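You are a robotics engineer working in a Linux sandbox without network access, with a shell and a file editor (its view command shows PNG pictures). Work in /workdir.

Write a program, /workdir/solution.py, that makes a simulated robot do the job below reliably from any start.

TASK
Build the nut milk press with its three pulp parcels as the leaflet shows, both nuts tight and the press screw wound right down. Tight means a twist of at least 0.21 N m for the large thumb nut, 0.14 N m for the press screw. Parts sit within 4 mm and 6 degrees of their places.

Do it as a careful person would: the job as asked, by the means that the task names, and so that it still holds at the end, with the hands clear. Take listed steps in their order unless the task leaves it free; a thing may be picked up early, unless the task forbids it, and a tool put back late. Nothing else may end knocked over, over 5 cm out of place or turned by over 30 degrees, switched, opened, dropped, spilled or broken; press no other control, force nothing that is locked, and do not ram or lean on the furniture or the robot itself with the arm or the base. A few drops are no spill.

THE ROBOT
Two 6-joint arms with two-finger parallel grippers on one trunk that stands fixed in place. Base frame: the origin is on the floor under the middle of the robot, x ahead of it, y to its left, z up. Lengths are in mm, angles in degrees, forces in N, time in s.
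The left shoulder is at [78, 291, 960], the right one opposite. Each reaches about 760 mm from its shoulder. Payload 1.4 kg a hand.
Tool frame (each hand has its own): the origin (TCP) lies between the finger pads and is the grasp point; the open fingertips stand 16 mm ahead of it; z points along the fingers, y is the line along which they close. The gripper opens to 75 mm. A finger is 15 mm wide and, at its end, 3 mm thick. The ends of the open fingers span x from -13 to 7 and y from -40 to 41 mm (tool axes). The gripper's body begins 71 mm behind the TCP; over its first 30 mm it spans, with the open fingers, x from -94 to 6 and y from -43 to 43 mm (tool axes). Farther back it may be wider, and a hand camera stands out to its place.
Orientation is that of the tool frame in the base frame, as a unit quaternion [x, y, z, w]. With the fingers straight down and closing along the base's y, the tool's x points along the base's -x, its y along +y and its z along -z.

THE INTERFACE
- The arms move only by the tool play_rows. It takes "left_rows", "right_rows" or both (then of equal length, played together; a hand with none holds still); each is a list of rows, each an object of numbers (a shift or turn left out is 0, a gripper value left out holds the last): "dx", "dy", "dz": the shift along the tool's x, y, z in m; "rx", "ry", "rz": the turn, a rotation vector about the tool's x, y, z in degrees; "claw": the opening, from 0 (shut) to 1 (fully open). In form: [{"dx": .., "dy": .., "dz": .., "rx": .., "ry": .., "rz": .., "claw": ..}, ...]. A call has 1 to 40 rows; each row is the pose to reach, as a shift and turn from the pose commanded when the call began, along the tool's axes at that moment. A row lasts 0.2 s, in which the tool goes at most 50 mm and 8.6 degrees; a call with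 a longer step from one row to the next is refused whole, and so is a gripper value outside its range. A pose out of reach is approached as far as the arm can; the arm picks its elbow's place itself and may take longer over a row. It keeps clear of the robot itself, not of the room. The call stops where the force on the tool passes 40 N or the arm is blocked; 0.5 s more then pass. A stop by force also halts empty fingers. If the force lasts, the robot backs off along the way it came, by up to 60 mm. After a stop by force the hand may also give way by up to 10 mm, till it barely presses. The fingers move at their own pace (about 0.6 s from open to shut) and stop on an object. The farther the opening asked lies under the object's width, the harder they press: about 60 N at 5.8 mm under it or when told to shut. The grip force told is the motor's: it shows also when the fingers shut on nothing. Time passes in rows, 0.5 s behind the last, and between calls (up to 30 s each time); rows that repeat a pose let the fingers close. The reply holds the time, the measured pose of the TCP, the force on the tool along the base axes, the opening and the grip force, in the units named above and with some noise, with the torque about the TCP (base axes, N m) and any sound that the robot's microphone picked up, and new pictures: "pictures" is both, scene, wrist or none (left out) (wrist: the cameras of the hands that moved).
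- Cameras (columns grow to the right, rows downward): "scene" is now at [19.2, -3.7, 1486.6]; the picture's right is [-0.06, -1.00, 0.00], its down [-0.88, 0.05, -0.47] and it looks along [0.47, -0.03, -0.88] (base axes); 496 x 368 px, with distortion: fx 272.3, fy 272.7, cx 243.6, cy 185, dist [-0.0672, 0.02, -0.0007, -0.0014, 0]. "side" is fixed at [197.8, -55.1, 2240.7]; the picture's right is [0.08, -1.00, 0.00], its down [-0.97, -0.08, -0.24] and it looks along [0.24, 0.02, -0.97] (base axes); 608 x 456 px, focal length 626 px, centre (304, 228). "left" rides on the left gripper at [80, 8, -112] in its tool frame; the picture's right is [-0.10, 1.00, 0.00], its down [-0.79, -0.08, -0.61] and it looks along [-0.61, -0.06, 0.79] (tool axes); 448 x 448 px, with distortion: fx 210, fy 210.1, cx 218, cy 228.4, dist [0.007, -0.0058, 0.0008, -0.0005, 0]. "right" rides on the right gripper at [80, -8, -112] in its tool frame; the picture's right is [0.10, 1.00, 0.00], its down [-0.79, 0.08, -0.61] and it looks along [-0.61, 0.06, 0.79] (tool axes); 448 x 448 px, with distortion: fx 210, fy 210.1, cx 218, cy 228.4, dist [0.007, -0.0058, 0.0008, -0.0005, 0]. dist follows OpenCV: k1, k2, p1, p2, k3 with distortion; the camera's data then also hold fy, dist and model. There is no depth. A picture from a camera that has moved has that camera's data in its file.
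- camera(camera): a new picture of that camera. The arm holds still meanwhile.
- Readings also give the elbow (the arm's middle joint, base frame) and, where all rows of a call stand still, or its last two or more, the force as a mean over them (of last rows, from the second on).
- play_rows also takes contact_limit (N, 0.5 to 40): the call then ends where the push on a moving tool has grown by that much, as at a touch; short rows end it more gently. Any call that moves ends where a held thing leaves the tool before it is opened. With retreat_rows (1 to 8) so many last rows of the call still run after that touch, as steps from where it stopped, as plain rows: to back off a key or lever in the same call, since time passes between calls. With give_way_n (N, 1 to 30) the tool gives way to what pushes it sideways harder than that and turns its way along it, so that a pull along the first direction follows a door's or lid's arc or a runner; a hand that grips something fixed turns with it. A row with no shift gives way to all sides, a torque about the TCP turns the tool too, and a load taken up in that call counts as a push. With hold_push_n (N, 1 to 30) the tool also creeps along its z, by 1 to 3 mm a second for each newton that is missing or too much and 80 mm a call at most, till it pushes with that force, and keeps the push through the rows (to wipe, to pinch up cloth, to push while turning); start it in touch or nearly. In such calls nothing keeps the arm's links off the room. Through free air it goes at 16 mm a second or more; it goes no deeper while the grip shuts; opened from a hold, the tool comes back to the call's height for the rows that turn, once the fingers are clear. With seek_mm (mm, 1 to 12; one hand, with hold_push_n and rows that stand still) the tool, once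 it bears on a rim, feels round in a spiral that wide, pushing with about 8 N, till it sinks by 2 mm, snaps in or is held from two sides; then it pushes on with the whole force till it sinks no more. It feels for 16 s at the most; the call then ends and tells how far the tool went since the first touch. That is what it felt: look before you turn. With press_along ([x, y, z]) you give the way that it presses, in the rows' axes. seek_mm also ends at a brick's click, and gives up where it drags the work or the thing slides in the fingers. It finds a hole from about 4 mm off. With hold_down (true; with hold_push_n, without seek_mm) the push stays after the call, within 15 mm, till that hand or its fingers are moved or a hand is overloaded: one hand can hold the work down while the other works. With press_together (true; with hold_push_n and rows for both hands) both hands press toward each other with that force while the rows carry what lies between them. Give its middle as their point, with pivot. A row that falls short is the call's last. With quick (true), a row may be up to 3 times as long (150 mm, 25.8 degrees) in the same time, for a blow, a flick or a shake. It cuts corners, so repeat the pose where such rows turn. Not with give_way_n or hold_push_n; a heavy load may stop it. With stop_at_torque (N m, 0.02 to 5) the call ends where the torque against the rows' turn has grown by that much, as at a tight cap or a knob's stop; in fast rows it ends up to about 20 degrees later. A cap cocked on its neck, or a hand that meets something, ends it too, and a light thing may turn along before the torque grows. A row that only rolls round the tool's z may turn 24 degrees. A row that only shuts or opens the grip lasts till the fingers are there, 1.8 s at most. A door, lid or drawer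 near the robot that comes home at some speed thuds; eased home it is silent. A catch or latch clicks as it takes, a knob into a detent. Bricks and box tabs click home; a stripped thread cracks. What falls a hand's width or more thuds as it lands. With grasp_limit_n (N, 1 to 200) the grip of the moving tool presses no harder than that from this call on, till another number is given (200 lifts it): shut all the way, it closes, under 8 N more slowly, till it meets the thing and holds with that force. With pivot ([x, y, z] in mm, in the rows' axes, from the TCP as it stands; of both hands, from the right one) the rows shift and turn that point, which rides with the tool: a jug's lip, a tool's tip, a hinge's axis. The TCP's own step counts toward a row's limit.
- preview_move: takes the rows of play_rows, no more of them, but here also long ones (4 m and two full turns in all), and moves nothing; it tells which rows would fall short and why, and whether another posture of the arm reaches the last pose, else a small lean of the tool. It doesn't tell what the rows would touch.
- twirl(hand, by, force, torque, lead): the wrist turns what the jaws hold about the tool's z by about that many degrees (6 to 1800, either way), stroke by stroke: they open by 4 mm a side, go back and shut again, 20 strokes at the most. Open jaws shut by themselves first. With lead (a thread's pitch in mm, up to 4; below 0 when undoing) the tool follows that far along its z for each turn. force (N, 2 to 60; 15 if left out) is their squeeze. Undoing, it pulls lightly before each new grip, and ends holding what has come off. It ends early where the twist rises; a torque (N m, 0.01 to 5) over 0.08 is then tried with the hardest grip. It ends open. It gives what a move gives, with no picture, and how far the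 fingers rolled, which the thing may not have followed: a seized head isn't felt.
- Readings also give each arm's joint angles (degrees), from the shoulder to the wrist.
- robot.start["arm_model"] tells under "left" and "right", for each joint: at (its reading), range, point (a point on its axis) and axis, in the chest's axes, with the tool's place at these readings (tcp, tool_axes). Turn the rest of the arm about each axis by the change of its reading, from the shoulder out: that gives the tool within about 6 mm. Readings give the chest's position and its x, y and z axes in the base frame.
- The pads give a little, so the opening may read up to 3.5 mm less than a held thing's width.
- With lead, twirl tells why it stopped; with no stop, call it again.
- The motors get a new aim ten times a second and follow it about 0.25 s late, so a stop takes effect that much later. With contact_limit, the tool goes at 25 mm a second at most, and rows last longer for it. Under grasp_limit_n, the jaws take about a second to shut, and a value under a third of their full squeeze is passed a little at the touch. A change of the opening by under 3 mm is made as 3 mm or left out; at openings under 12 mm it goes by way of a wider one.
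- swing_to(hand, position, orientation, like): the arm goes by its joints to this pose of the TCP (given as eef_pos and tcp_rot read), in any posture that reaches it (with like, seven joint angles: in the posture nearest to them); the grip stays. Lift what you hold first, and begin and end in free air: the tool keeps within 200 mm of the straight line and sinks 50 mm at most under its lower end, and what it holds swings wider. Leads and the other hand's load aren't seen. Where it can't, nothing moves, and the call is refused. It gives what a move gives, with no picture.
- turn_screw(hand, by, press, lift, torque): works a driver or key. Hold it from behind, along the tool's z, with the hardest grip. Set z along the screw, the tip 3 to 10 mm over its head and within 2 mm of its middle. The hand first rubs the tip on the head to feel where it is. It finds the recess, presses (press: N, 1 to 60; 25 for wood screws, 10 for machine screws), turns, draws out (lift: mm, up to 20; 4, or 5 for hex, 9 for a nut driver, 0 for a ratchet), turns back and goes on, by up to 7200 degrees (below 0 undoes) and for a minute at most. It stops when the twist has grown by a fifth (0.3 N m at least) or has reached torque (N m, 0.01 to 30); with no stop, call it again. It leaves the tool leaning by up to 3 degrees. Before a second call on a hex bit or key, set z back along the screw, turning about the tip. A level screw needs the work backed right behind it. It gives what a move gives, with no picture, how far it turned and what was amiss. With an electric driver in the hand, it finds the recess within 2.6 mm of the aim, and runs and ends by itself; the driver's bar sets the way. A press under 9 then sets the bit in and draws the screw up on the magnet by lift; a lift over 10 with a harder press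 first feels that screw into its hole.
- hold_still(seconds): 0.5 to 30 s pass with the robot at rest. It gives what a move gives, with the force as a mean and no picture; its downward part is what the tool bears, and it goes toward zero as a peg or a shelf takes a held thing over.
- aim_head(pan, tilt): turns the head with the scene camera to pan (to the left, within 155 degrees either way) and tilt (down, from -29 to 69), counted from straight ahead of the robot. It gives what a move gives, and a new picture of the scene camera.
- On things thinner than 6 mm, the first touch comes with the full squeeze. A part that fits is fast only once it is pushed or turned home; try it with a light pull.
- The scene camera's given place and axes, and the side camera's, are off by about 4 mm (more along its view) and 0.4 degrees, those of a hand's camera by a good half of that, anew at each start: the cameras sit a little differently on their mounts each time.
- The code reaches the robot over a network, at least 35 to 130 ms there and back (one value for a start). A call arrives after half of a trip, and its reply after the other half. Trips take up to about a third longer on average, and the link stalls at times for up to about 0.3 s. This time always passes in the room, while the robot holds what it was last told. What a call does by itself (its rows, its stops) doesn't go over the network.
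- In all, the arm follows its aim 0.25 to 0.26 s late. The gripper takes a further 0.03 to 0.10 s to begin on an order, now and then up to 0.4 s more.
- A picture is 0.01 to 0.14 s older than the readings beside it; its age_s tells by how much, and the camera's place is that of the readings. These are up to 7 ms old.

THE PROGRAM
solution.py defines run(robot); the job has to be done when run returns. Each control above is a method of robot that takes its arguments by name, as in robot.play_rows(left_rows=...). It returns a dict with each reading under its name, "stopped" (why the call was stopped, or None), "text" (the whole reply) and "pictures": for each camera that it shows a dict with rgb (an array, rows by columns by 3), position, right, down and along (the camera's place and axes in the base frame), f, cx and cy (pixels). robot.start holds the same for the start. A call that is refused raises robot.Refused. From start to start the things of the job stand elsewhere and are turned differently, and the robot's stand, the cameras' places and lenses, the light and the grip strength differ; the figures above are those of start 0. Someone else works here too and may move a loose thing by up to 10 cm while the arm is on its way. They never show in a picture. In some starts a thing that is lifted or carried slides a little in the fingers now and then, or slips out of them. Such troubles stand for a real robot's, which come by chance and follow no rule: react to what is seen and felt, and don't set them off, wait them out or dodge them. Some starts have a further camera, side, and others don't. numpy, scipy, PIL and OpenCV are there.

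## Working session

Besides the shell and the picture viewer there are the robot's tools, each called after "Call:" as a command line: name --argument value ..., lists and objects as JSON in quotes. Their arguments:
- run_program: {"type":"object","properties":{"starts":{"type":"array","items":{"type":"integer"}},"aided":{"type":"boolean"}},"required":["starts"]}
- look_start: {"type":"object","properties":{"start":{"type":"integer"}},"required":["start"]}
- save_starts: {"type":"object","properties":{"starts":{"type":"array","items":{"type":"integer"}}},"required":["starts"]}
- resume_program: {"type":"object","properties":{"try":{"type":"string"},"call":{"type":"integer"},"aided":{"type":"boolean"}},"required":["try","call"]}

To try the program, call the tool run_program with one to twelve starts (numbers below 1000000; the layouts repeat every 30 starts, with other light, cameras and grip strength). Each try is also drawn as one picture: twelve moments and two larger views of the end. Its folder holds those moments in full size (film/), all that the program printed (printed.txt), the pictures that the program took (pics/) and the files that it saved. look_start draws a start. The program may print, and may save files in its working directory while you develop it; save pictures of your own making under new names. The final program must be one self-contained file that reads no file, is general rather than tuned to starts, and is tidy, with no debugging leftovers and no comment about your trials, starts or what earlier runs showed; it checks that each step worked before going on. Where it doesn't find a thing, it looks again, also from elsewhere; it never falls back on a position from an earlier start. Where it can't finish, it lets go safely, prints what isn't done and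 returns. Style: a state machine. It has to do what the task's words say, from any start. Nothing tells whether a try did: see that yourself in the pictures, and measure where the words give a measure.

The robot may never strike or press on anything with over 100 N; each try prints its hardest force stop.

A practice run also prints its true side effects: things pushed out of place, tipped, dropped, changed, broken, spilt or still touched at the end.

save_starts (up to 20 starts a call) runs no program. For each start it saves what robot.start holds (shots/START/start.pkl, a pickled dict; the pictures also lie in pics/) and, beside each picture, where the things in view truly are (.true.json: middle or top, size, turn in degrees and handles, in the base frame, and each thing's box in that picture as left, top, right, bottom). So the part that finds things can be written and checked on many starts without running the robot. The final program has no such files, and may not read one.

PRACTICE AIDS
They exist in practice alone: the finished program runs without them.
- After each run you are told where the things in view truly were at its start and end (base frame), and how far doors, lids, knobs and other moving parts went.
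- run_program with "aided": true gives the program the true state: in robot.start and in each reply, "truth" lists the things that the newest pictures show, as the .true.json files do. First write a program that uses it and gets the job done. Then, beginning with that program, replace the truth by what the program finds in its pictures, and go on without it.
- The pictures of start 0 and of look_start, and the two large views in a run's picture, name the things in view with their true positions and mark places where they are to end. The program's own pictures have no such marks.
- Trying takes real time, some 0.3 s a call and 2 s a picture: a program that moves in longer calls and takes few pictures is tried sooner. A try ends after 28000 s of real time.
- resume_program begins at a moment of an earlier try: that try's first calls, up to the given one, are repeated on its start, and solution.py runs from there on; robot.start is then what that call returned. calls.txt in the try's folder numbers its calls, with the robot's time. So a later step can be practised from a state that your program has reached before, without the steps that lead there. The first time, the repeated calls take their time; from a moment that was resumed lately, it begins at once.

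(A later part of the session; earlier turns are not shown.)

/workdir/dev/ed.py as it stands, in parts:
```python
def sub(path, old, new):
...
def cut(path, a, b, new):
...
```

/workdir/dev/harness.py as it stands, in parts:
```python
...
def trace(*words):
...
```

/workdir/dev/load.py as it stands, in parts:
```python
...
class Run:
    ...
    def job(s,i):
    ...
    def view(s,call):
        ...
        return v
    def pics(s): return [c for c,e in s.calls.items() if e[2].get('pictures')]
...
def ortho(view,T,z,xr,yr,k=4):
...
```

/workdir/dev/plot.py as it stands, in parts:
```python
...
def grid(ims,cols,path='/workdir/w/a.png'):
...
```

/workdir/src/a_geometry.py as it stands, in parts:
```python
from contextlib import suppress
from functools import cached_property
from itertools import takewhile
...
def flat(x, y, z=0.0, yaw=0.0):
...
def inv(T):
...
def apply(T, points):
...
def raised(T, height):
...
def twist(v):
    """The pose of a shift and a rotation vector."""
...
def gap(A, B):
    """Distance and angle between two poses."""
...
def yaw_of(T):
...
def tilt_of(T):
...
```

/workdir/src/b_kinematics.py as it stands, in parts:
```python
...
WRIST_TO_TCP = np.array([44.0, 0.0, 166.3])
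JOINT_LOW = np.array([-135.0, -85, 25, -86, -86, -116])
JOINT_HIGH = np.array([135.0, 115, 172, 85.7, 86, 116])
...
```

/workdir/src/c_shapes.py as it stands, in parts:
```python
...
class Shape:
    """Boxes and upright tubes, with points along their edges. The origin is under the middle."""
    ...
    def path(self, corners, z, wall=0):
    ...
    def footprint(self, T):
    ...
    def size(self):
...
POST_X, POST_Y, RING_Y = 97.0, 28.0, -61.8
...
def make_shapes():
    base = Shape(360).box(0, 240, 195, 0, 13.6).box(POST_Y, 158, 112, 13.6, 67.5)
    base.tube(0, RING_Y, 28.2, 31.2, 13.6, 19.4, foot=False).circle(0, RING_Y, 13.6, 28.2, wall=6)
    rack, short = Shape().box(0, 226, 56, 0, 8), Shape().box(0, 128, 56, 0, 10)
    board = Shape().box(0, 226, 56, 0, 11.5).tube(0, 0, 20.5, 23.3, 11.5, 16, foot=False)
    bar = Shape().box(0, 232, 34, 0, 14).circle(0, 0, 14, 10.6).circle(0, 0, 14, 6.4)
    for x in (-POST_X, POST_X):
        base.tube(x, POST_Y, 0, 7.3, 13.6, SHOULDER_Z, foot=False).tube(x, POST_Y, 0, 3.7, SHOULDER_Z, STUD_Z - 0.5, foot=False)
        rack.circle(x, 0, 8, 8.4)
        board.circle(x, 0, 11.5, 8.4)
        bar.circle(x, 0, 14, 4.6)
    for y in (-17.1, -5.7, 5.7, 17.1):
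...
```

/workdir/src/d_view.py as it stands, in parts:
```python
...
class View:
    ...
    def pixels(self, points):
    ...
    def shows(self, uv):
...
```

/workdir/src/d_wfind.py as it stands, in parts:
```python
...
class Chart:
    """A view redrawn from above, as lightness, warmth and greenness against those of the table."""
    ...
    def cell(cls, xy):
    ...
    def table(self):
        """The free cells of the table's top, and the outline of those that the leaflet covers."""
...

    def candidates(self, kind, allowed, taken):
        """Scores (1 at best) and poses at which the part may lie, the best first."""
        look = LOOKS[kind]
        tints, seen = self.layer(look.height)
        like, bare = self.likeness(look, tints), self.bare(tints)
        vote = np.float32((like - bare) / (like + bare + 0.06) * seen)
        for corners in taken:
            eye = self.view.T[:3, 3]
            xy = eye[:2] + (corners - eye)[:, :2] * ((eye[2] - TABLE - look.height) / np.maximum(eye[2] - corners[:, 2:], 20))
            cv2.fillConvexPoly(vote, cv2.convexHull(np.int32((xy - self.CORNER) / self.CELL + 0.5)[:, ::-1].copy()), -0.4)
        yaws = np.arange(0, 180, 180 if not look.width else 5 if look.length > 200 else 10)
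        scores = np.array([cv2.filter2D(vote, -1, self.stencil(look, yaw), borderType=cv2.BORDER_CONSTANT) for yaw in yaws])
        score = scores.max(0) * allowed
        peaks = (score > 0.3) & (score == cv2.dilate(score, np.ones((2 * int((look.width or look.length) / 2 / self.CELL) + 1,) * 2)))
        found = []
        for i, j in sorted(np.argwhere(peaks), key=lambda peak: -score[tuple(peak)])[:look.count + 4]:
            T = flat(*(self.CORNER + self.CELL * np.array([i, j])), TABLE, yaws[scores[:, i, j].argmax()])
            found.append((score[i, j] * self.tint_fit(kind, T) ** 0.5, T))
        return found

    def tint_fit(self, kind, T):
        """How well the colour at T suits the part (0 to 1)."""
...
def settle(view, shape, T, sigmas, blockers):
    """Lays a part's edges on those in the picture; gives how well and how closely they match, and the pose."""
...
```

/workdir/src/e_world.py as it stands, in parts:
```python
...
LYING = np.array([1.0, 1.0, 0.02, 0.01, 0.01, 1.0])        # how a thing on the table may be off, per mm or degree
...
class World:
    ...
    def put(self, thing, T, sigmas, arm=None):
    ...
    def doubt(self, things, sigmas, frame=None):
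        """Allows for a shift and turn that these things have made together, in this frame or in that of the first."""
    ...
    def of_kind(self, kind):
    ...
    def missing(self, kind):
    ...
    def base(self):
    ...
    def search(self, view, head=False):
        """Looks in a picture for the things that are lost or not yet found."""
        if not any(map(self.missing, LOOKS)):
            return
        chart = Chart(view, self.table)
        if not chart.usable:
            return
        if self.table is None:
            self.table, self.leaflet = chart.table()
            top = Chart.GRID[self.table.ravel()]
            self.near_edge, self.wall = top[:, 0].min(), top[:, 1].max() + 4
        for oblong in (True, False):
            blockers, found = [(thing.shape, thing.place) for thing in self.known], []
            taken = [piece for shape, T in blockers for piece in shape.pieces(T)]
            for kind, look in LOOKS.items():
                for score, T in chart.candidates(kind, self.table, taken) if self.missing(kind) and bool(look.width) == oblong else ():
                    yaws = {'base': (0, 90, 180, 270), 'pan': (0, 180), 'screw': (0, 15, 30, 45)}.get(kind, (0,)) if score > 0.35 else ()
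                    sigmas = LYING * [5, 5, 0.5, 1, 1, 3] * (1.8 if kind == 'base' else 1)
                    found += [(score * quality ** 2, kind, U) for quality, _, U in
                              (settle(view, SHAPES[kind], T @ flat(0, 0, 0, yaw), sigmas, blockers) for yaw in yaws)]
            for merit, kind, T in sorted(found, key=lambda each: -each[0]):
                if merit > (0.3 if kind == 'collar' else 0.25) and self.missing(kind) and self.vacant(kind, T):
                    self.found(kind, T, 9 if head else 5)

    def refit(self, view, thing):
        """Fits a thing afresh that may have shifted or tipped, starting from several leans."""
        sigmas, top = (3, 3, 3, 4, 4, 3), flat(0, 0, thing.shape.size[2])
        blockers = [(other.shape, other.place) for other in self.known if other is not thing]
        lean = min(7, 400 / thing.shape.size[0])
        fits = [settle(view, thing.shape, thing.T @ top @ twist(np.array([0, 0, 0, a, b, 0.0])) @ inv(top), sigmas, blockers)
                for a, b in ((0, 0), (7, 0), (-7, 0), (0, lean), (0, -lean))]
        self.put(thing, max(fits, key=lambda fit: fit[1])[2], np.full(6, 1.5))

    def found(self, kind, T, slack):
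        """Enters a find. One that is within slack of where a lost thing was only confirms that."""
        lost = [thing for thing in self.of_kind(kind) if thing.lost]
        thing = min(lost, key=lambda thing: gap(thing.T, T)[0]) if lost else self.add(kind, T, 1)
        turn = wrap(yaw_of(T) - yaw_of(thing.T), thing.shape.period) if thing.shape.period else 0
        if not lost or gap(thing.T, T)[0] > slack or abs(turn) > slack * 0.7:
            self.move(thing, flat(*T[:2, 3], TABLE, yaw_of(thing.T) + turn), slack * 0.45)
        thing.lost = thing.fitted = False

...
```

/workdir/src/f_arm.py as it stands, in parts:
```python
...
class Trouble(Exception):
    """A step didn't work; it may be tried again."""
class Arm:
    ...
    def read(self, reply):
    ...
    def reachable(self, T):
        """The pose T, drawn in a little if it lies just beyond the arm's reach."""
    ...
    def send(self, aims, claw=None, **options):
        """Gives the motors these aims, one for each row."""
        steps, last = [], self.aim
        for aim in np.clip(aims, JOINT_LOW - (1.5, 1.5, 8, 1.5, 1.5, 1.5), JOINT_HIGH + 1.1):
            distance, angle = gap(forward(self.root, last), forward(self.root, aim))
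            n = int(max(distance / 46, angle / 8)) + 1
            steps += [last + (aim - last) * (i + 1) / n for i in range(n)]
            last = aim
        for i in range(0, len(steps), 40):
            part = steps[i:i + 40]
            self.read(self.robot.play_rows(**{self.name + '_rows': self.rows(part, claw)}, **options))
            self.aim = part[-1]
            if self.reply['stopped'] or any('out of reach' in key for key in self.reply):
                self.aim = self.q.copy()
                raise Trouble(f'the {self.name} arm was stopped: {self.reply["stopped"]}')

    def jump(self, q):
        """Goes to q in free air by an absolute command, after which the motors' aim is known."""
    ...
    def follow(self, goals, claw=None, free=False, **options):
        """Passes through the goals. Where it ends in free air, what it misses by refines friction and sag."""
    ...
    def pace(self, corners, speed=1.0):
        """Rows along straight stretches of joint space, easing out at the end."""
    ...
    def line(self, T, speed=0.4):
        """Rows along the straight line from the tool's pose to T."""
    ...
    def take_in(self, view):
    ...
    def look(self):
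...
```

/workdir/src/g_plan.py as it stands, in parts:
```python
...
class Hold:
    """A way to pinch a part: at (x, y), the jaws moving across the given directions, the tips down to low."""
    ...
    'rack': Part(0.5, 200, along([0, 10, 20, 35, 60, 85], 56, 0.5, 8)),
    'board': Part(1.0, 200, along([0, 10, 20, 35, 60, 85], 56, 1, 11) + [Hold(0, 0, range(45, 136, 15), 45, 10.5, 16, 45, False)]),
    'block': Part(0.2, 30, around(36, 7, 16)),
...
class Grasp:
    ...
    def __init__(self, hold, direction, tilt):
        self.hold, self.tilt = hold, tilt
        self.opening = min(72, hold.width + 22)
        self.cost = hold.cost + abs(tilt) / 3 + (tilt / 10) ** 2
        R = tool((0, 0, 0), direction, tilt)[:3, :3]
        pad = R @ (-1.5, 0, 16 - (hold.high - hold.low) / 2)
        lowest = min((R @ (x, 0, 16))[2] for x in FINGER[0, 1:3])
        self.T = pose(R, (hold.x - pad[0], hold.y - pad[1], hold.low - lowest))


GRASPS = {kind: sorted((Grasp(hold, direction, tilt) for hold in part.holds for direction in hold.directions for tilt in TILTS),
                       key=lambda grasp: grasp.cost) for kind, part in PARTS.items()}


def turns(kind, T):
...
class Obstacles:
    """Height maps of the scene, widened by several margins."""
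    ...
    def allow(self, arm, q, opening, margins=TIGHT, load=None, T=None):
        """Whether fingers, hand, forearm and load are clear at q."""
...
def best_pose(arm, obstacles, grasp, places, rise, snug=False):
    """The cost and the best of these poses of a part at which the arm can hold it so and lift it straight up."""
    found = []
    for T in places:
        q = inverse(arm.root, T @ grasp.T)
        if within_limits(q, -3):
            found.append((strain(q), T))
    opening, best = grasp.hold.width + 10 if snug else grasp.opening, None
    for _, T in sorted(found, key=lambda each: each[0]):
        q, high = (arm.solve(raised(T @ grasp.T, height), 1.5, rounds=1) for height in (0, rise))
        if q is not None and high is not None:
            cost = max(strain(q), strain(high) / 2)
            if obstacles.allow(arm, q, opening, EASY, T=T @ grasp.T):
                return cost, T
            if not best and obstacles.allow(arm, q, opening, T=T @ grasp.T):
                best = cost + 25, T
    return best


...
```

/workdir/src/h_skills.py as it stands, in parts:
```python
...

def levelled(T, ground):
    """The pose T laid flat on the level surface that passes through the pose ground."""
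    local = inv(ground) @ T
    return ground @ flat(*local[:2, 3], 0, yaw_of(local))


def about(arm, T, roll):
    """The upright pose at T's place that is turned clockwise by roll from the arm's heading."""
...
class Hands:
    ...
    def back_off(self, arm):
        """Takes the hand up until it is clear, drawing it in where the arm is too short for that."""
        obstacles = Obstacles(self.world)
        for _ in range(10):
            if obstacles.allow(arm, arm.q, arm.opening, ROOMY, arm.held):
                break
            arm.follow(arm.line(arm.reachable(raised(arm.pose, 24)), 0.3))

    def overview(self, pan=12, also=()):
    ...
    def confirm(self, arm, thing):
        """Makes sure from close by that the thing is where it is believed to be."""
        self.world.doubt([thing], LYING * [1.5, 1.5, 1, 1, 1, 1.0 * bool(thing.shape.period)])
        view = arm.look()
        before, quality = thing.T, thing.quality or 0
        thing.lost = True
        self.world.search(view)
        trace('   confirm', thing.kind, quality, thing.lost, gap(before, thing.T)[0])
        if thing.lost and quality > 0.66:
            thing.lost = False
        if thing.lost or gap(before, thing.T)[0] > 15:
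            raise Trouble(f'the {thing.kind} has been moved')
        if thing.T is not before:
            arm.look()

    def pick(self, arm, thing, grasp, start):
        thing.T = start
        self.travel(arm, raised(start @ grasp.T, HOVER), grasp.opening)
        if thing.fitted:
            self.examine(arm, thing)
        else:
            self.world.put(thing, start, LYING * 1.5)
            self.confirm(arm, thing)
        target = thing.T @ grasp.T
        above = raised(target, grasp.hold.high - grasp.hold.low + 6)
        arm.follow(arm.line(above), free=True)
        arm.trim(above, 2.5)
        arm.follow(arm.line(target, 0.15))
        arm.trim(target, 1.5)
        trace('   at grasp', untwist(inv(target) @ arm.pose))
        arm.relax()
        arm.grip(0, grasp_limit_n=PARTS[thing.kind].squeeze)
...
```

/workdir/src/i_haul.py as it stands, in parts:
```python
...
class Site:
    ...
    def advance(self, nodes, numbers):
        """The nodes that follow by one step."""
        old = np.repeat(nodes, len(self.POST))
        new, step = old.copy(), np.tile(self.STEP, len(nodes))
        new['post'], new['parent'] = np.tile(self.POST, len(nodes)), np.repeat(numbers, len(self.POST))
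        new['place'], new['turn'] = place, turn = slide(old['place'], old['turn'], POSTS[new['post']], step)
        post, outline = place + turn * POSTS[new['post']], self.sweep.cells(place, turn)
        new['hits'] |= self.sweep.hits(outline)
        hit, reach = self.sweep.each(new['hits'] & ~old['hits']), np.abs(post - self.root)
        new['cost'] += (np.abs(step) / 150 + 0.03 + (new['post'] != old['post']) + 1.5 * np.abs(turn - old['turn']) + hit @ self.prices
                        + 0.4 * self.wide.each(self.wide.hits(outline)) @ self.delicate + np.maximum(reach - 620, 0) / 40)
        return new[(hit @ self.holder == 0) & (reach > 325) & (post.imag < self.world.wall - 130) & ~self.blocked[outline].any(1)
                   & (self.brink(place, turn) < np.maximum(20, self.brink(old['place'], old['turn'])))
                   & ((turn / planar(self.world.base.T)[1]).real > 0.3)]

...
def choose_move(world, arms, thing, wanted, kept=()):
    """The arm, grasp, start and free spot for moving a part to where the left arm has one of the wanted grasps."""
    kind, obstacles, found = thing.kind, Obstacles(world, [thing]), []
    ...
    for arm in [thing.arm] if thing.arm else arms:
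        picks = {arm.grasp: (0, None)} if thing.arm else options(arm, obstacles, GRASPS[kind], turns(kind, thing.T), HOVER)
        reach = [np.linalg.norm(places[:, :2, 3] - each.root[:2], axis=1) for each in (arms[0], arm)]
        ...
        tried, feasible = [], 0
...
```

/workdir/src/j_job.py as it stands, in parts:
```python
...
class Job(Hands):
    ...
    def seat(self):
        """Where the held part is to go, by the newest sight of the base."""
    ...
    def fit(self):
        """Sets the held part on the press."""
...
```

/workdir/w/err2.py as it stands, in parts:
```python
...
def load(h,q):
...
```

```bash
cd /workdir; cat > w/t.py <<'E'
exec(open('/workdir/dev/load.py').read())
for n,a,b in (('97',39,56),('96',500,517)):
    r=Run('020_start'+n); print(n)
    for c in range(a,b):
        if c in r.sent:
            name,aims,q,P,_,who=r.sent[c]; rep=r.calls[c][2]; print(c,who[:10],len(aims),aims[-1][1:].round(1).tolist(),'d',(q-aims[-1]).round(1).tolist(),P[2,3].round(),rep[name+'_force'],rep[name+'_wrist_torque'],rep[name+'_opening'])
E
python w/t.py
```

```text
97
39 follow<tra 18 [75.9, 26.7, 72.6, 31.0, -77.6] d [0.3, 2.2, -5.5, 4.2, -1.1, 0.7] 796.0 [1.3, 1.5, 0.4] [-0.07, 0.12, -0.05] 71.8
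42 follow<pic 7 [57.8, 67.6, 45.1, 27.7, -79.2] d [0.8, -2.9, -0.8, -0.9, 2.2, 0.9] 813.0 [-5.4, 0.8, 6.9] [-0.04, 0.29, -0.04] 71.8
43 pulse<trim 2 [59.1, 66.7, 46.4, 28.8, -78.5] d [0.3, -1.6, 0.6, 2.2, 1.2, 0.3] 783.0 [-9.6, -0.8, 2.0] [0.03, 0.05, -0.03] 72.2
44 pulse<trim 2 [59.1, 66.8, 46.4, 28.8, -78.5] d [0.2, -0.3, 0.4, -0.8, -0.4, 0.1] 774.0 [0.0, 1.0, -0.2] [-0.05, -0.03, -0.02] 71.8
45 pulse<trim 2 [59.1, 66.8, 46.4, 28.8, -78.5] d [0.2, -0.3, 0.4, -0.1, -0.0, 0.1] 772.0 [0.7, 1.2, 0.9] [-0.03, 0.03, 0.02] 71.8
46 pulse<trim 2 [59.1, 66.8, 46.4, 28.7, -78.4] d [0.1, 0.1, -0.1, 0.1, 0.0, 0.0] 771.0 [-2.6, -0.5, 0.8] [0.01, -0.04, 0.03] 71.8
47 follow<pic 6 [61.6, 68.1, 43.3, 28.7, -78.4] d [0.6, -2.2, -1.1, 1.5, 0.1, 0.0] 769.0 [0.0, -0.3, 5.3] [-0.07, 0.13, 0.0] 71.8
48 pulse<trim 2 [60.5, 67.3, 44.4, 28.8, -78.5] d [0.0, -1.0, -0.4, 0.4, 0.3, 0.1] 769.0 [-2.0, -2.3, 3.9] [-0.01, 0.02, 0.1] 72.2
49 pulse<trim 2 [60.5, 67.3, 44.4, 28.8, -78.4] d [0.0, -0.9, -0.4, 0.4, 0.4, 0.0] 769.0 [-5.5, -1.5, 4.0] [0.02, -0.01, 0.16] 72.2
50 pulse<trim 2 [60.5, 67.3, 44.4, 28.8, -78.5] d [0.0, -1.0, -0.4, 0.5, 0.4, 0.1] 769.0 [-1.7, -1.4, 4.1] [0.04, 0.05, 0.09] 72.2
51 pulse<trim 2 [60.5, 67.3, 44.4, 28.8, -78.5] d [0.0, -1.1, -0.2, 0.3, 0.4, 0.2] 769.0 [5.9, -0.6, 4.8] [0.05, 0.12, 0.15] 72.2
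52 relax<pick 1 [59.3, 67.0, 44.6, 29.2, -78.3] d [-0.1, 0.1, -0.0, 0.1, 0.1, 0.1] 770.0 [3.5, 0.5, 1.1] [-0.04, -0.01, 0.07] 72.2
53 grip<pick 1 [59.3, 67.0, 44.6, 29.2, -78.3] d [-0.1, -0.2, 0.1, -1.0, 0.4, -0.1] 774.0 [5.2, 0.0, 1.0] [0.0, -0.01, 0.04] 0.0
54 grip<pick 1 [59.3, 67.0, 44.6, 29.2, -78.3] d [-0.1, -0.2, 0.1, -1.0, 0.4, -0.1] 774.0 [5.6, -0.5, 0.7] [0.01, 0.02, 0.02] 0.0
55 grip<pick 1 [59.3, 67.0, 44.6, 29.2, -78.3] d [-0.1, -0.3, 0.7, -0.9, 0.5, -0.0] 771.0 [3.5, -0.1, 0.2] [0.05, 0.01, 0.02] 72.2
96
501 follow<tra 20 [72.1, 35.2, 67.6, -29.7, 67.5] d [-0.0, -2.6, 0.7, 0.2, 1.4, -0.7] 810.0 [0.6, 0.0, 2.7] [0.1, 0.12, 0.1] 72.1
503 follow<pic 7 [79.7, 29.2, 73.6, -30.3, 67.9] d [-0.2, -2.9, 0.9, -2.2, 0.6, -1.0] 785.0 [6.8, 1.1, 4.6] [0.01, 0.24, 0.05] 71.7
504 pulse<trim 2 [78.3, 30.0, 72.6, -29.0, 67.0] d [0.1, 2.3, -4.2, 2.8, -0.7, -0.1] 768.0 [3.7, 0.8, 0.9] [-0.08, 0.09, 0.0] 72.1
505 pulse<trim 2 [78.3, 30.0, 72.6, -29.0, 67.0] d [0.1, 0.7, -3.1, -0.2, -0.7, -0.1] 779.0 [-4.5, -0.8, 0.8] [-0.05, -0.08, 0.06] 71.7
506 pulse<trim 2 [78.3, 30.0, 72.6, -29.0, 67.0] d [0.1, -0.3, -2.8, -0.6, -0.7, -0.0] 787.0 [-1.3, -0.2, 4.0] [-0.01, -0.03, -0.03] 71.7
507 pulse<trim 2 [78.3, 30.0, 72.6, -29.0, 67.0] d [0.1, -0.0, -2.4, 0.3, -0.6, 0.0] 782.0 [-10.7, -1.3, 0.9] [-0.03, -0.12, 0.05] 72.1
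508 follow<pic 7 [80.8, 32.2, 69.1, -27.9, 67.0] d [0.1, -5.6, 0.9, 0.4, -1.8, -0.1] 786.0 [-13.9, -1.0, 12.6] [0.16, -0.65, 0.01] 71.7
509 pulse<trim 2 [79.3, 31.4, 70.4, -29.0, 67.1] d [0.1, -0.7, -3.7, 3.7, -0.6, -0.1] 779.0 [5.7, 1.0, 7.8] [0.23, -0.29, 0.05] 71.7
510 pulse<trim 2 [79.3, 31.4, 70.4, -29.0, 67.0] d [0.1, -1.5, -2.8, 1.8, -0.7, -0.1] 783.0 [0.0, 0.6, 9.4] [0.25, -0.52, 0.05] 71.7
511 pulse<trim 2 [79.3, 31.4, 70.4, -29.0, 67.1] d [0.2, -2.4, -0.5, 0.6, -0.7, 0.4] 781.0 [-10.4, -1.6, 5.8] [0.05, -0.35, 0.0] 71.7
512 pulse<trim 2 [79.3, 31.4, 70.4, -29.0, 67.1] d [0.2, -3.8, 1.5, -0.7, -0.7, 0.2] 784.0 [-8.6, 0.0, 7.8] [0.2, -0.46, 0.0] 71.7
513 relax<pick 1 [75.9, 32.8, 69.8, -29.7, 67.2] d [0.2, -1.1, 1.6, -1.0, -0.1, 0.0] 785.0 [-3.0, 0.2, 3.2] [0.17, -0.37, 0.01] 71.7
514 grip<pick 1 [75.9, 32.8, 69.8, -29.7, 67.2] d [0.2, -1.7, 2.5, -1.7, -0.1, 0.0] 786.0 [-3.4, 0.1, 0.4] [0.0, -0.04, 0.0] 0.0
515 grip<pick 1 [75.9, 32.8, 69.8, -29.7, 67.2] d [0.2, -1.7, 2.5, -1.7, -0.1, 0.0] 786.0 [-4.3, -0.7, 1.3] [0.0, -0.01, -0.02] 0.0
516 grip<pick 1 [75.9, 32.8, 69.8, -29.7, 67.2] d [0.2, -0.3, -0.7, -0.2, -0.1, 0.0] 788.0 [1.8, 0.6, 0.9] [0.03, -0.02, -0.03] 72.1
```

```bash
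cd /workdir; cat > w/t.py <<'E'
exec(open('/workdir/dev/load.py').read())
import os
for d in sorted(glob.glob('/workdir/runs/0*')):
    if not os.path.exists(d+'/log.pkl') or not any('left the tool' in open(f).read() for f in glob.glob(d+'/*.txt')): continue
    try: L=pickle.load(open(d+'/log.pkl','rb'))['log']
    except Exception as e: print(d,e); continue
    n=0;z0=None;held=False
    for e in L[1:]:
        rep=e[2]
        for a in ('left','right'):
            if a+'_rows' in e[1] and e[1][a+'_rows'][-1].get('claw')==0 and 'grasp_limit_n' in e[1]: n+=1; z0=rep[a+'_eef_pos'][2]; t0=rep['clock']; w=rep[a+'_opening']
            if a+'_rows' in e[1] and 'left the tool' in (rep.get('stopped') or ''): print(d[-12:],e[3] if len(e)>3 else '', 'grasp no',n,'w',w,'dz',round(rep[a+'_eef_pos'][2]-z0),'dt',round(rep['clock']-t0,1),rep['stopped'][:18],len(e[1][a+'_rows']),{k:v for k,v in rep.items() if 'sound' in k or 'heard' in k})
E
python w/t.py
```

```text
s/013_start2 40 grasp no 1 w 14.8 dz -38 dt 8.8 stopped in row 4 ( 8 {}
/015_start33 295 grasp no 9 w 55.1 dz 206 dt 7.9 stopped in row 6 ( 38 {'heard': 'thud'}
/017_start40 309 grasp no 10 w 2.2 dz 43 dt 2.5 stopped in row 6 ( 6 {}
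/017_start40 338 grasp no 11 w 2.2 dz 25 dt 3.0 stopped in row 6 ( 6 {}
020_start101 245 grasp no 8 w 55.0 dz 37 dt 3.1 stopped in row 6 ( 6 {}
/020_start91 285 grasp no 9 w 54.0 dz 88 dt 6.1 stopped in row 5 ( 5 {}
/020_start92 298 grasp no 10 w 21.2 dz 36 dt 2.8 stopped in row 4 ( 6 {}
/020_start94 91 grasp no 3 w 33.8 dz 45 dt 2.9 stopped in row 6 ( 6 {}
/020_start95 45 grasp no 1 w 45.5 dz 36 dt 6.9 stopped in row 7 ( 13 {}
/020_start98 418 grasp no 10 w 52.0 dz 26 dt 7.4 stopped in row 8 ( 8 {}
```

```bash
cd /workdir; grep -B9 -A14 "sits askew" runs/020_start101/trace.txt | grep -v align | sed -e 's/  */ /g' | cut -c1-110; grep -B5 -A3 -m1 "40 N" runs/020_start98/trace.txt | sed -e 's/  */ /g' | cut -c1-130;  cat > w/t.py <<'E'
exec(open('/workdir/dev/load.py').read())
r=Run('020_start98')
for c in range(171,177):
    if c in r.sent:
        name,aims,q,P,_,who=r.sent[c]; rep=r.calls[c][2]; print(c,who[:18],len(aims),aims[0].round(),aims[-1].round(0),'q',q.round(0),P[:3,3].round(0),rep['left_force'],rep['left_opening'])
E
python w/t.py
```

```text
 hover 0.84 0.80 [ 0.9 0.9 2.6 0.5 -0.2 0.2]
 hover 0.83 0.80 [ 0.5 -1.6 2.5 -0. -0.2 0.1]
 lowered [ 0.2 3.1 -3.8 1.4 -0.1 0.2] proud -3.06
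 seen 0.83 [ 0.5 2.5 -3.1 1.1 -0.6 0.2]
[39] check step 4 call 512 t 802 real 1031
 lies 0.81 [ 1.2 -3.7 0.1] 2.71
 level 0.80 [ 0.8 -3.9 -0.1] -1.28
Trouble: the parcel sits askew
[40] recover step 4 call 514 t 803 real 1036
[41] search step 4 call 520 t 812 real 1054
 missing []
[42] fetch step 4 call 520 t 812 real 1054
 fetch parcel best 11.88 plan None
 confirm parcel 0.80 True 0.00
 drawn [-89.6 -8.2 0. ] [-86.8 -7. -1.9]
[43] fetch step 4 call 530 t 843 real 1084
 fetch parcel best 11.88 plan None
 confirm parcel 0 True 0.00
Trouble: the parcel has been moved
[44] recover step 4 call 532 t 851 real 1093
[45] search step 4 call 540 t 864 real 1106
 missing ['parcel']
 tug 13.86 (-20+35j) (37+2j) up 1.88 slip (-4-2j) 0.77 [-0.8 0.8 0.5] [443.4 356.3] 109.86
 tug 14.27 (-18+31j) (36+1j) up 2.14 slip (-5-3j) 0.82 [-1.1 0.6 0.1] [424.3 387.3] 110.00
[8] place_base step 0 call 173 t 281 real 388
 base [424.3 387.3] 110.00 348 [371.4 348.5]
 plan 0 [403.7 367.2] 102.05 []
 ~ 174 {'stops so far': '1, the hardest at 40 N', 'stopped in row 21 (left hand)': 'the force on the tool passed its limit at 40 N
Trouble: the left arm was stopped: stopped in row 21 (left hand): the force on the tool passed its limit at 40 N (the readings are
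[9] recover step 0 call 174 t 289 real 393
 ~ 175 {'stops so far': '1, the hardest at 40 N'}
171 follow<pull 8 [ 25.  14. 163. -60.   3.   1.] [ 24. -11. 162. -36.   4.  -0.] q [ 25.  -9. 163. -38.   4.   1.] [349. 461. 892.] [-0.5, 1.4, -6.1] 56.3
172 follow<park 17 [ 24. -16. 160. -30.   5.  -1.] [76. -6. 98. 79. -1. -1.] q [75. -7. 99. 78.  0. -2.] [ 108.  546. 1029.] [0.2, -5.6, -5.0] 75.1
174 follow<travel 21 [ 72.  -9. 101.  75.  -1.  -1.] [ -4.  13. 167. -62.   0.   2.] q [ -4.   7. 167. -49.   2.   2.] [361. 292. 822.] [-0.7, -0.2, -6.2] 56.3
175 relax<clear_hands 2 [ -4.   7. 166. -50.   2.   1.] [ -4.   7. 166. -50.   2.   1.] q [ -4.   7. 167. -48.   2.   2.] [360. 292. 822.] [-1.5, -1.1, -4.3] 56.3
176 follow<back_off 5 [ -4.   3. 165. -45.   2.   1.] [ -4.  -5. 164. -36.   2.   1.] q [ -4.  -4. 164. -34.   2.   2.] [361. 292. 849.] [0.6, -0.5, -5.5] 56.3
```

```bash
cd /workdir; cat > w/t.py <<'E'
exec(open('/workdir/dev/load.py').read())
ims=[]
for s in (90,92,93,96,97,100):
    r=Run(f'020_start{s}'); best=[]
    for c in [c for c in r.pics() if c in r.looked]:
        l=r.looked[c]; B=[t for t in l[6] if t[0]=='base']
        if not B or not B[0][2] or B[0][2]<.75 or any(t[0]=='pan' and (t[3] or t[4]) for t in l[6]): continue
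        v=r.view(c); P=apply(B[0][1],np.array([(x,y,68.) for x in (-75,0,75) for y in (-25,28,80)])); e=inv(B[0][1])@v.T
        best.append((v.shows(v.pixels(P)).sum()+(e[2,3]-68)/np.linalg.norm(e[:3,3]-(0,28,68)),c,B[0][1]))
    _,c,B=max(best,key=lambda b:b[0]); ims.append(ortho(r.view(c),B,68,(-85,85),(-35,92),2.5))
grid(ims,3)
E
python w/t.py
```

```text
(no output)
```

View /workdir/w/a.png

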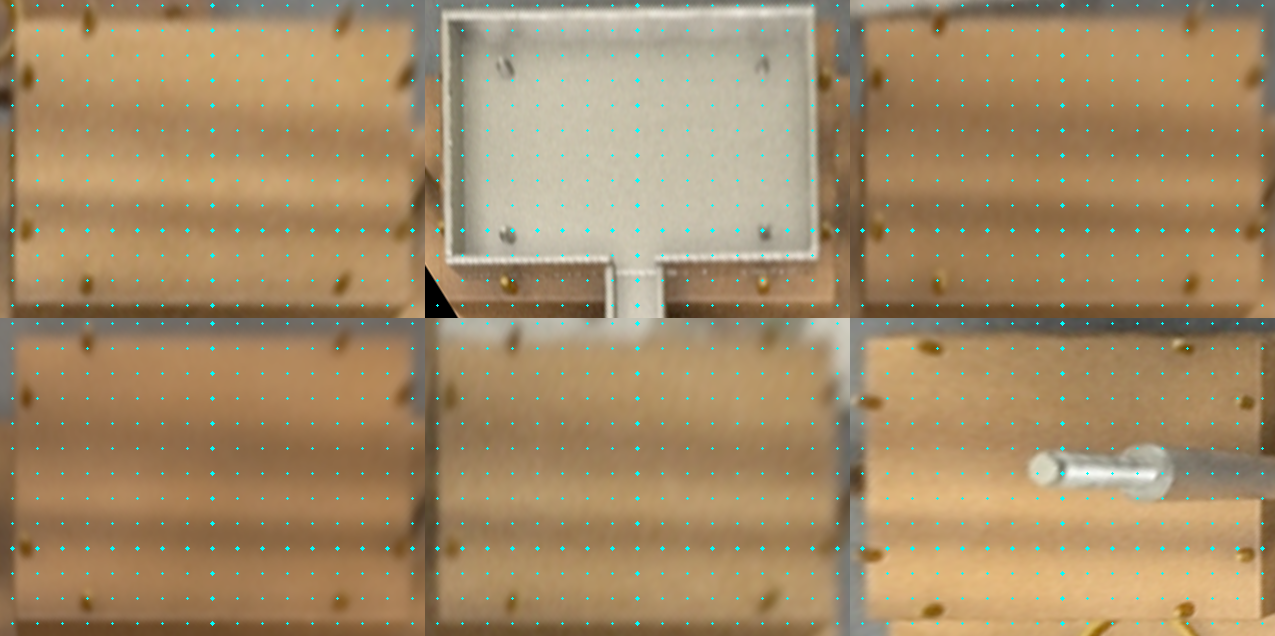

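```bash
cd /workdir; cat > w/t.py <<'E'
exec(open('/workdir/dev/load.py').read())
out=[]
for s in (90,91,92,93,94,96,97,98,100,101):
    r=Run(f'020_start{s}')
    for i,p in enumerate(r.points):
        if p[1]!='check': continue
        J=r.job(i); st=J.step; th=st.thing
        if s==94 and st.kind=='sieve' and p[0]>300: continue
        c=[c for c in r.pics() if c>p[0]][0]; v=r.view(c); v.q,v.opening=J.left.q,J.left.opening
        J.left.read(r.calls[c-1][2]); v.q=J.left.q
        J.world.doubt(J.world.press,LYING*[1,1,1,1,1,.25]); th.lost=True; J.left.take_in(v); th.lost=False
        S=J.world.base.T@st.seat; bl=[(o.shape,o.place) for o in J.world.known if o is not th]
        a=settle(v,th.shape,levelled(th.T,S),(2,2,.5,.4,.4,1.5),bl)
        top=flat(0,0,th.shape.size[2]); lean=min(7,400/th.shape.size[0])
        b=max([settle(v,th.shape,th.T@top@twist(np.array([0,0,0,x,y,0.]))@inv(top),(3,3,3,4,4,3),bl) for x,y in ((0,0),(7,0),(-7,0),(0,lean),(0,-lean))],key=lambda f:f[1])
        A,B=inv(S)@a[2],inv(S)@b[2]
        out.append(f'{st.kind[:6]} {s} {c} {a[0]:.2f} {a[1]:.2f} {A[:3,3].round(1).tolist()} | {b[0]:.2f} {b[1]:.2f} {B[:3,3].round(1).tolist()} t{tilt_of(B):.0f}')
print('\n'.join(sorted(out)))
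E
python w/t.py | sed 's/,//g'
```

```text
bar 93 802 0.83 0.77 [0.9 -0.6 1.2] | 0.84 0.77 [0.9 -0.7 1.2] t1
block 93 764 0.81 0.69 [-0.6 -1.9 0.4] | 0.82 0.70 [-0.1 -0.5 -0.9] t3
board 93 730 0.72 0.58 [1.3 -0.2 0.3] | 0.78 0.63 [-0.4 -0.9 1.9] t7
collar 93 861 0.82 0.76 [0.1 0.2 0.1] | 0.81 0.76 [0.2 0.2 0.2] t1
cup 100 218 0.80 0.74 [-0.1 1.3 1.1] | 0.80 0.74 [-0.1 1.4 1.4] t1
cup 101 234 0.78 0.68 [-0.3 -0.7 0.6] | 0.79 0.69 [-0.3 -0.8 0.9] t0
cup 90 203 0.78 0.69 [-0.5 -0.7 0.4] | 0.78 0.69 [-0.4 -0.6 0.4] t1
cup 91 211 0.64 0.43 [-0.9 -1.9 0.3] | 0.70 0.54 [-2.8 -8.4 5.3] t10
cup 91 264 0.60 0.38 [-3.0 -2.5 0.8] | 0.70 0.56 [-1.9 -7.3 4.9] t8
cup 92 208 0.75 0.61 [1.0 0.4 0.7] | 0.76 0.62 [0.9 0.1 1.0] t0
cup 93 257 0.78 0.67 [0.1 -0.8 0.9] | 0.78 0.68 [0.1 -1.2 1.3] t0
cup 94 239 0.65 0.47 [-0.1 -1.0 0.7] | 0.64 0.47 [-0.2 -1.1 1.1] t0
cup 96 287 0.74 0.61 [0.1 -0.6 1.0] | 0.74 0.61 [0.1 -1.0 1.5] t0
cup 97 320 0.65 0.44 [-0.1 -1.8 0.4] | 0.72 0.56 [-0.9 -8.8 5.8] t9
cup 97 370 0.73 0.61 [-0.4 -0.5 1.1] | 0.73 0.61 [-0.4 -0.8 1.5] t0
cup 98 247 0.50 0.37 [-1.2 -1.9 0.1] | 0.64 0.44 [-2.5 -6.6 5.8] t2
cup 98 289 0.54 0.35 [2.7 2.0 1.1] | 0.58 0.42 [3.6 1.1 5.1] t9
cup 98 397 0.64 0.41 [2.7 -11.2 -1.1] | 0.66 0.45 [-1.2 -11.5 -1.4] t9
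pan 100 351 0.83 0.68 [0.4 0.1 -0.0] | 0.83 0.72 [-0.1 -0.5 0.8] t2
pan 101 394 0.81 0.69 [0.9 -0.3 -0.6] | 0.82 0.70 [1.0 -0.2 -0.5] t1
pan 90 315 0.81 0.67 [0.6 2.2 -0.4] | 0.82 0.69 [0.3 2.2 -0.5] t1
pan 92 282 0.78 0.60 [-0.5 2.3 0.1] | 0.75 0.64 [-2.0 -3.0 -0.7] t3
pan 93 356 0.83 0.74 [-0.8 0.6 -0.2] | 0.84 0.75 [-0.8 0.8 -0.5] t1
pan 96 407 0.75 0.60 [-0.7 -8.0 2.1] | 0.79 0.59 [0.1 -0.9 1.0] t4
pan 96 469 0.79 0.63 [0.0 1.0 -0.1] | 0.78 0.65 [-0.1 -2.0 1.4] t7
pan 97 475 0.72 0.52 [0.3 -7.6 2.2] | 0.77 0.58 [-0.0 -3.4 1.6] t7
parcel 100 448 0.85 0.77 [1.0 2.5 0.1] | 0.85 0.78 [0.7 2.3 0.4] t2
parcel 101 514 0.80 0.68 [0.8 -3.8 -0.8] | 0.81 0.73 [1.3 -3.7 0.1] t3
parcel 90 457 0.82 0.68 [0.6 -2.5 -1.2] | 0.79 0.72 [-1.4 -3.2 0.2] t11
parcel 90 573 0.83 0.74 [3.0 -0.3 0.5] | 0.84 0.76 [-0.6 0.0 -0.6] t3
parcel 90 801 0.78 0.65 [3.0 -0.5 1.7] | 0.82 0.71 [0.9 -0.5 2.1] t4
parcel 93 482 0.78 0.64 [-0.4 -2.8 -0.2] | 0.78 0.71 [0.4 -2.9 1.1] t3
parcel 93 578 0.79 0.70 [-2.5 -0.6 0.8] | 0.81 0.75 [-0.5 -0.6 0.6] t3
parcel 93 681 0.82 0.76 [-1.4 -0.6 0.8] | 0.82 0.75 [-1.4 -0.6 0.9] t1
rack 100 487 0.81 0.72 [-0.1 -0.4 1.2] | 0.82 0.72 [-0.0 0.1 2.2] t10
rack 90 510 0.79 0.68 [-0.7 -0.1 1.0] | 0.79 0.69 [-0.7 -0.1 0.9] t0
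rack 90 653 0.76 0.65 [-0.0 -0.3 1.1] | 0.76 0.64 [-0.5 -0.3 1.2] t1
rack 90 737 0.79 0.67 [-0.3 0.1 1.2] | 0.79 0.66 [-0.3 0.1 1.3] t1
rack 93 525 0.80 0.70 [-1.0 0.7 1.3] | 0.82 0.72 [-0.8 1.2 3.6] t10
rack 93 626 0.81 0.72 [-0.7 -1.4 0.5] | 0.81 0.73 [-0.6 -1.4 0.4] t0
short  100 412 0.81 0.69 [-0.2 2.4 1.3] | 0.81 0.69 [-0.4 2.5 1.7] t1
short  101 462 0.80 0.67 [0.5 -2.2 0.6] | 0.80 0.67 [0.7 -2.3 1.0] t1
short  90 395 0.77 0.64 [-0.6 -2.3 0.9] | 0.77 0.64 [-0.6 -2.3 0.8] t1
short  93 414 0.78 0.64 [0.1 -1.8 1.9] | 0.78 0.64 [0.2 -1.9 2.2] t0
sieve 100 277 0.84 0.79 [0.4 2.8 1.4] | 0.84 0.79 [0.4 3.0 1.6] t0
sieve 101 292 0.84 0.80 [-0.4 -1.8 1.3] | 0.85 0.80 [-0.4 -2.1 1.6] t1
sieve 90 238 0.83 0.79 [-0.6 -2.5 1.2] | 0.83 0.79 [-0.6 -2.5 1.3] t0
sieve 92 239 0.80 0.74 [0.1 -1.5 0.9] | 0.80 0.74 [0.1 -1.7 1.2] t0
sieve 93 294 0.85 0.81 [0.1 -1.6 1.4] | 0.85 0.81 [0.2 -1.7 1.6] t1
sieve 94 270 0.73 0.49 [0.1 -0.6 0.8] | 0.82 0.76 [-1.1 -3.8 4.8] t8
sieve 96 328 0.83 0.75 [1.4 -1.6 1.3] | 0.83 0.75 [1.4 -1.9 1.6] t1
sieve 97 408 0.82 0.75 [-0.0 -2.2 1.1] | 0.83 0.75 [-0.0 -2.2 1.1] t0
```

```bash
cd /workdir; cat src/a_geometry.py | head -20; cat > w/e.py <<'E'
exec(open('/workdir/dev/ed.py').read())
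sub('src/b_kinematics.py',"JOINT_LOW = np.array([-135.0, -85, 25, -86, -86, -116])","JOINT_LOW = np.array([-135.0, -85, 41, -86, -86, -116])       # the elbow is unsteady when it is straighter")
sub('src/c_shapes.py',"""    rack, short = Shape()""","""    base.tubes += [(i * x, POST_Y + j * y, 0, 2.5, 67.5, 74) for x, y in ((74, 30), (50, 52)) for i in (-1, 1) for j in (-1, 1)]
    rack, short = Shape()""")
sub('src/g_plan.py',""" + [Hold(0, 0, range(45, 136, 15), 45, 10.5, 16, 45, False)]),""","),")
sub('src/f_arm.py',"""                self.aim = self.q.copy()
                raise Trouble(f'the {self.name} arm was stopped: {self.reply["stopped"]}')""","""                self.aim, why = self.q.copy(), self.reply['stopped']
                if not why:
                    self.jump(self.q)
                raise Trouble(f'the {self.name} arm was stopped: {why or "out of reach"}')""")
sub('src/i_haul.py',"""(hit @ self.holder == 0) & (reach > 325) &""","""(hit @ self.holder == 0) & (reach > 325 + 3 * np.maximum(np.angle(post - self.root, deg=True) - 24, 0))
                   &""")
sub('src/i_haul.py',"""        picks = {arm.grasp: (0, None)} if thing.arm else""","""        picks = {arm.grasp.as_held(thing): (0, None)} if thing.arm else""")
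sub('src/g_plan.py',"""hold.low - lowest))
""","""hold.low - lowest))

    def as_held(self, thing):
        grasp = copy(self)
        grasp.T = inv(thing.T)
        return grasp
""")
sub('src/a_geometry.py',"from functools","from copy import copy\nfrom functools")
# search: a lost thing's old place competes with the finds
sub('src/d_wfind.py','''    def candidates(self, kind, allowed, taken):
        """Scores (1 at best) and poses at which the part may lie, the best first."""''','''    def candidates(self, kind, allowed, taken, former):
        """Scores (1 at best) and poses at which the part may lie; the former poses are among them."""''')
sub('src/d_wfind.py','''        found = []
        for i, j in sorted(np.argwhere(peaks)''','''        found = [(score[self.cell(T[:2, 3])] * self.tint_fit(kind, T) ** 0.5, T) for T in former]
        for i, j in sorted(np.argwhere(peaks)''')
sub('src/e_world.py','''                for score, T in chart.candidates(kind, self.table, taken) if self.missing(kind) and bool(look.width) == oblong else ():''','''                former = [thing.T for thing in self.of_kind(kind) if thing.lost and not thing.fitted]
                for score, T in chart.candidates(kind, self.table, taken, former) if self.missing(kind) and bool(look.width) == oblong else ():''')
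cut('src/e_world.py','    def refit(self','    def found(','''    def trim_table(self):
        """The floor may look like the table: keeps to where the things show that there is table."""
        self.near_edge = max(self.near_edge, min(thing.shape.footprint(thing.T)[:, 0].min() for thing in self.things) - 28)
        self.table &= (Chart.GRID[:, 0] >= self.near_edge).reshape(Chart.CELLS)

    def refit(self, view, thing, seat):
        """Fits a part afresh that may lie flat at the seat's height, or tipped; tells whether it lies flat."""
        blockers = [(other.shape, other.place) for other in self.known if other is not thing]
        top, lean = flat(0, 0, thing.shape.size[2]), min(8, 450 / thing.shape.size[0])
        level = [settle(view, thing.shape, levelled(T, raised(seat, 0.8)), (2, 2, 0.9, 0.5, 0.5, 1.5), blockers)
                 for T in (thing.T, flat(*seat[:3, 3], yaw_of(thing.T)))]
        tipped = [settle(view, thing.shape, raised(thing.T @ top @ twist(np.array([0, 0, 0, a, b, 0.0])) @ inv(top), rise), (3, 3, 3, 4, 4, 3), blockers)
                  for a, b in ((0, 0), (8, 0), (-8, 0), (0, lean), (0, -lean)) for rise in (0, 5)]
        level, tipped = (max(fits, key=lambda fit: fit[1]) for fits in (level, tipped))
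        lies_flat = level[1] > tipped[1] - 0.07
        trace('     refit', *level[:2], (inv(seat) @ level[2])[:3, 3], *tipped[:2], (inv(seat) @ tipped[2])[:3, 3], tilt_of(tipped[2]))
        self.put(thing, (level if lies_flat else tipped)[2], (1, 1, 0.3, 0.2, 0.2, 1) if lies_flat else np.full(6, 1.5))
        return lies_flat

''')
sub('src/h_skills.py','''def levelled(T, ground):
    """The pose T laid flat on the level surface that passes through the pose ground."""
    local = inv(ground) @ T
    return ground @ flat(*local[:2, 3], 0, yaw_of(local))


''','')
open('src/a_geometry.py','a').write('''

def levelled(T, ground):
    """The pose T laid flat on the level surface that passes through the pose ground."""
    local = inv(ground) @ T
    return ground @ flat(*local[:2, 3], 0, yaw_of(local))
''')
sub('src/h_skills.py','''            arm.follow(arm.line(arm.reachable(raised(arm.pose, 24)), 0.3))
''','''            try:
                goals = arm.line(arm.reachable(raised(arm.pose, 24)), 0.3)
            except Trouble:
                goals = arm.pace([arm.q, np.clip(arm.q - (0, 3, 0, 0, 0, 0), JOINT_LOW + 2, JOINT_HIGH - 2)], 0.3)
            arm.follow(goals)
''')
sub('src/h_skills.py','''if thing.lost and quality > 0.66:''','''if thing.lost and quality > 0.57:''')
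cut('src/h_skills.py','    def pick(self','        target = thing.T @ grasp.T','''    def widest(self, arm, grasp, T):
        """The widest useful opening at which the fingers are clear at the pose T."""
        obstacles, least = Obstacles(self.world), grasp.hold.width + 9
        obstacles.prisms = Obstacles(self.world, [thing for thing in self.world.known if gap(thing.T @ grasp.T, T)[0] < 1]).prisms
        return next((w for w in np.arange(grasp.opening, least, -3) if obstacles.allow(arm, arm.q, w, T=T)), least)

    def pick(self, arm, thing, grasp, start):
''')
E
grep -n "def \|^import\|^from" src/a_geometry.py
```

```text
from contextlib import suppress
from functools import cached_property
from itertools import takewhile

import cv2
import numpy as np

TABLE = 740.0


# ------------------------------------------------------------------ geometry (mm, degrees)

def pose(rotation, position):
    T = np.eye(4)
    T[:3, :3], T[:3, 3] = rotation, position
    return T


def rot(axis, angle):
    c, s = np.cos(np.radians(angle)), np.sin(np.radians(angle))
1:from contextlib import suppress
2:from functools import cached_property
3:from itertools import takewhile
5:import cv2
6:import numpy as np
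13:def pose(rotation, position):
19:def rot(axis, angle):
28:def flat(x, y, z=0.0, yaw=0.0):
32:def inv(T):
36:def apply(T, points):
40:def shifted(T, shift):
44:def raised(T, height):
48:def twist(v):
53:def untwist(T):
60:def between(A, B, share):
65:def gap(A, B):
71:def bearing(v):
75:def yaw_of(T):
79:def tilt_of(T):
83:def wrap(angle, period=360.0):
87:def quaternion(R):
98:def tool(position, heading, tilt=0.0, roll=0.0):
```

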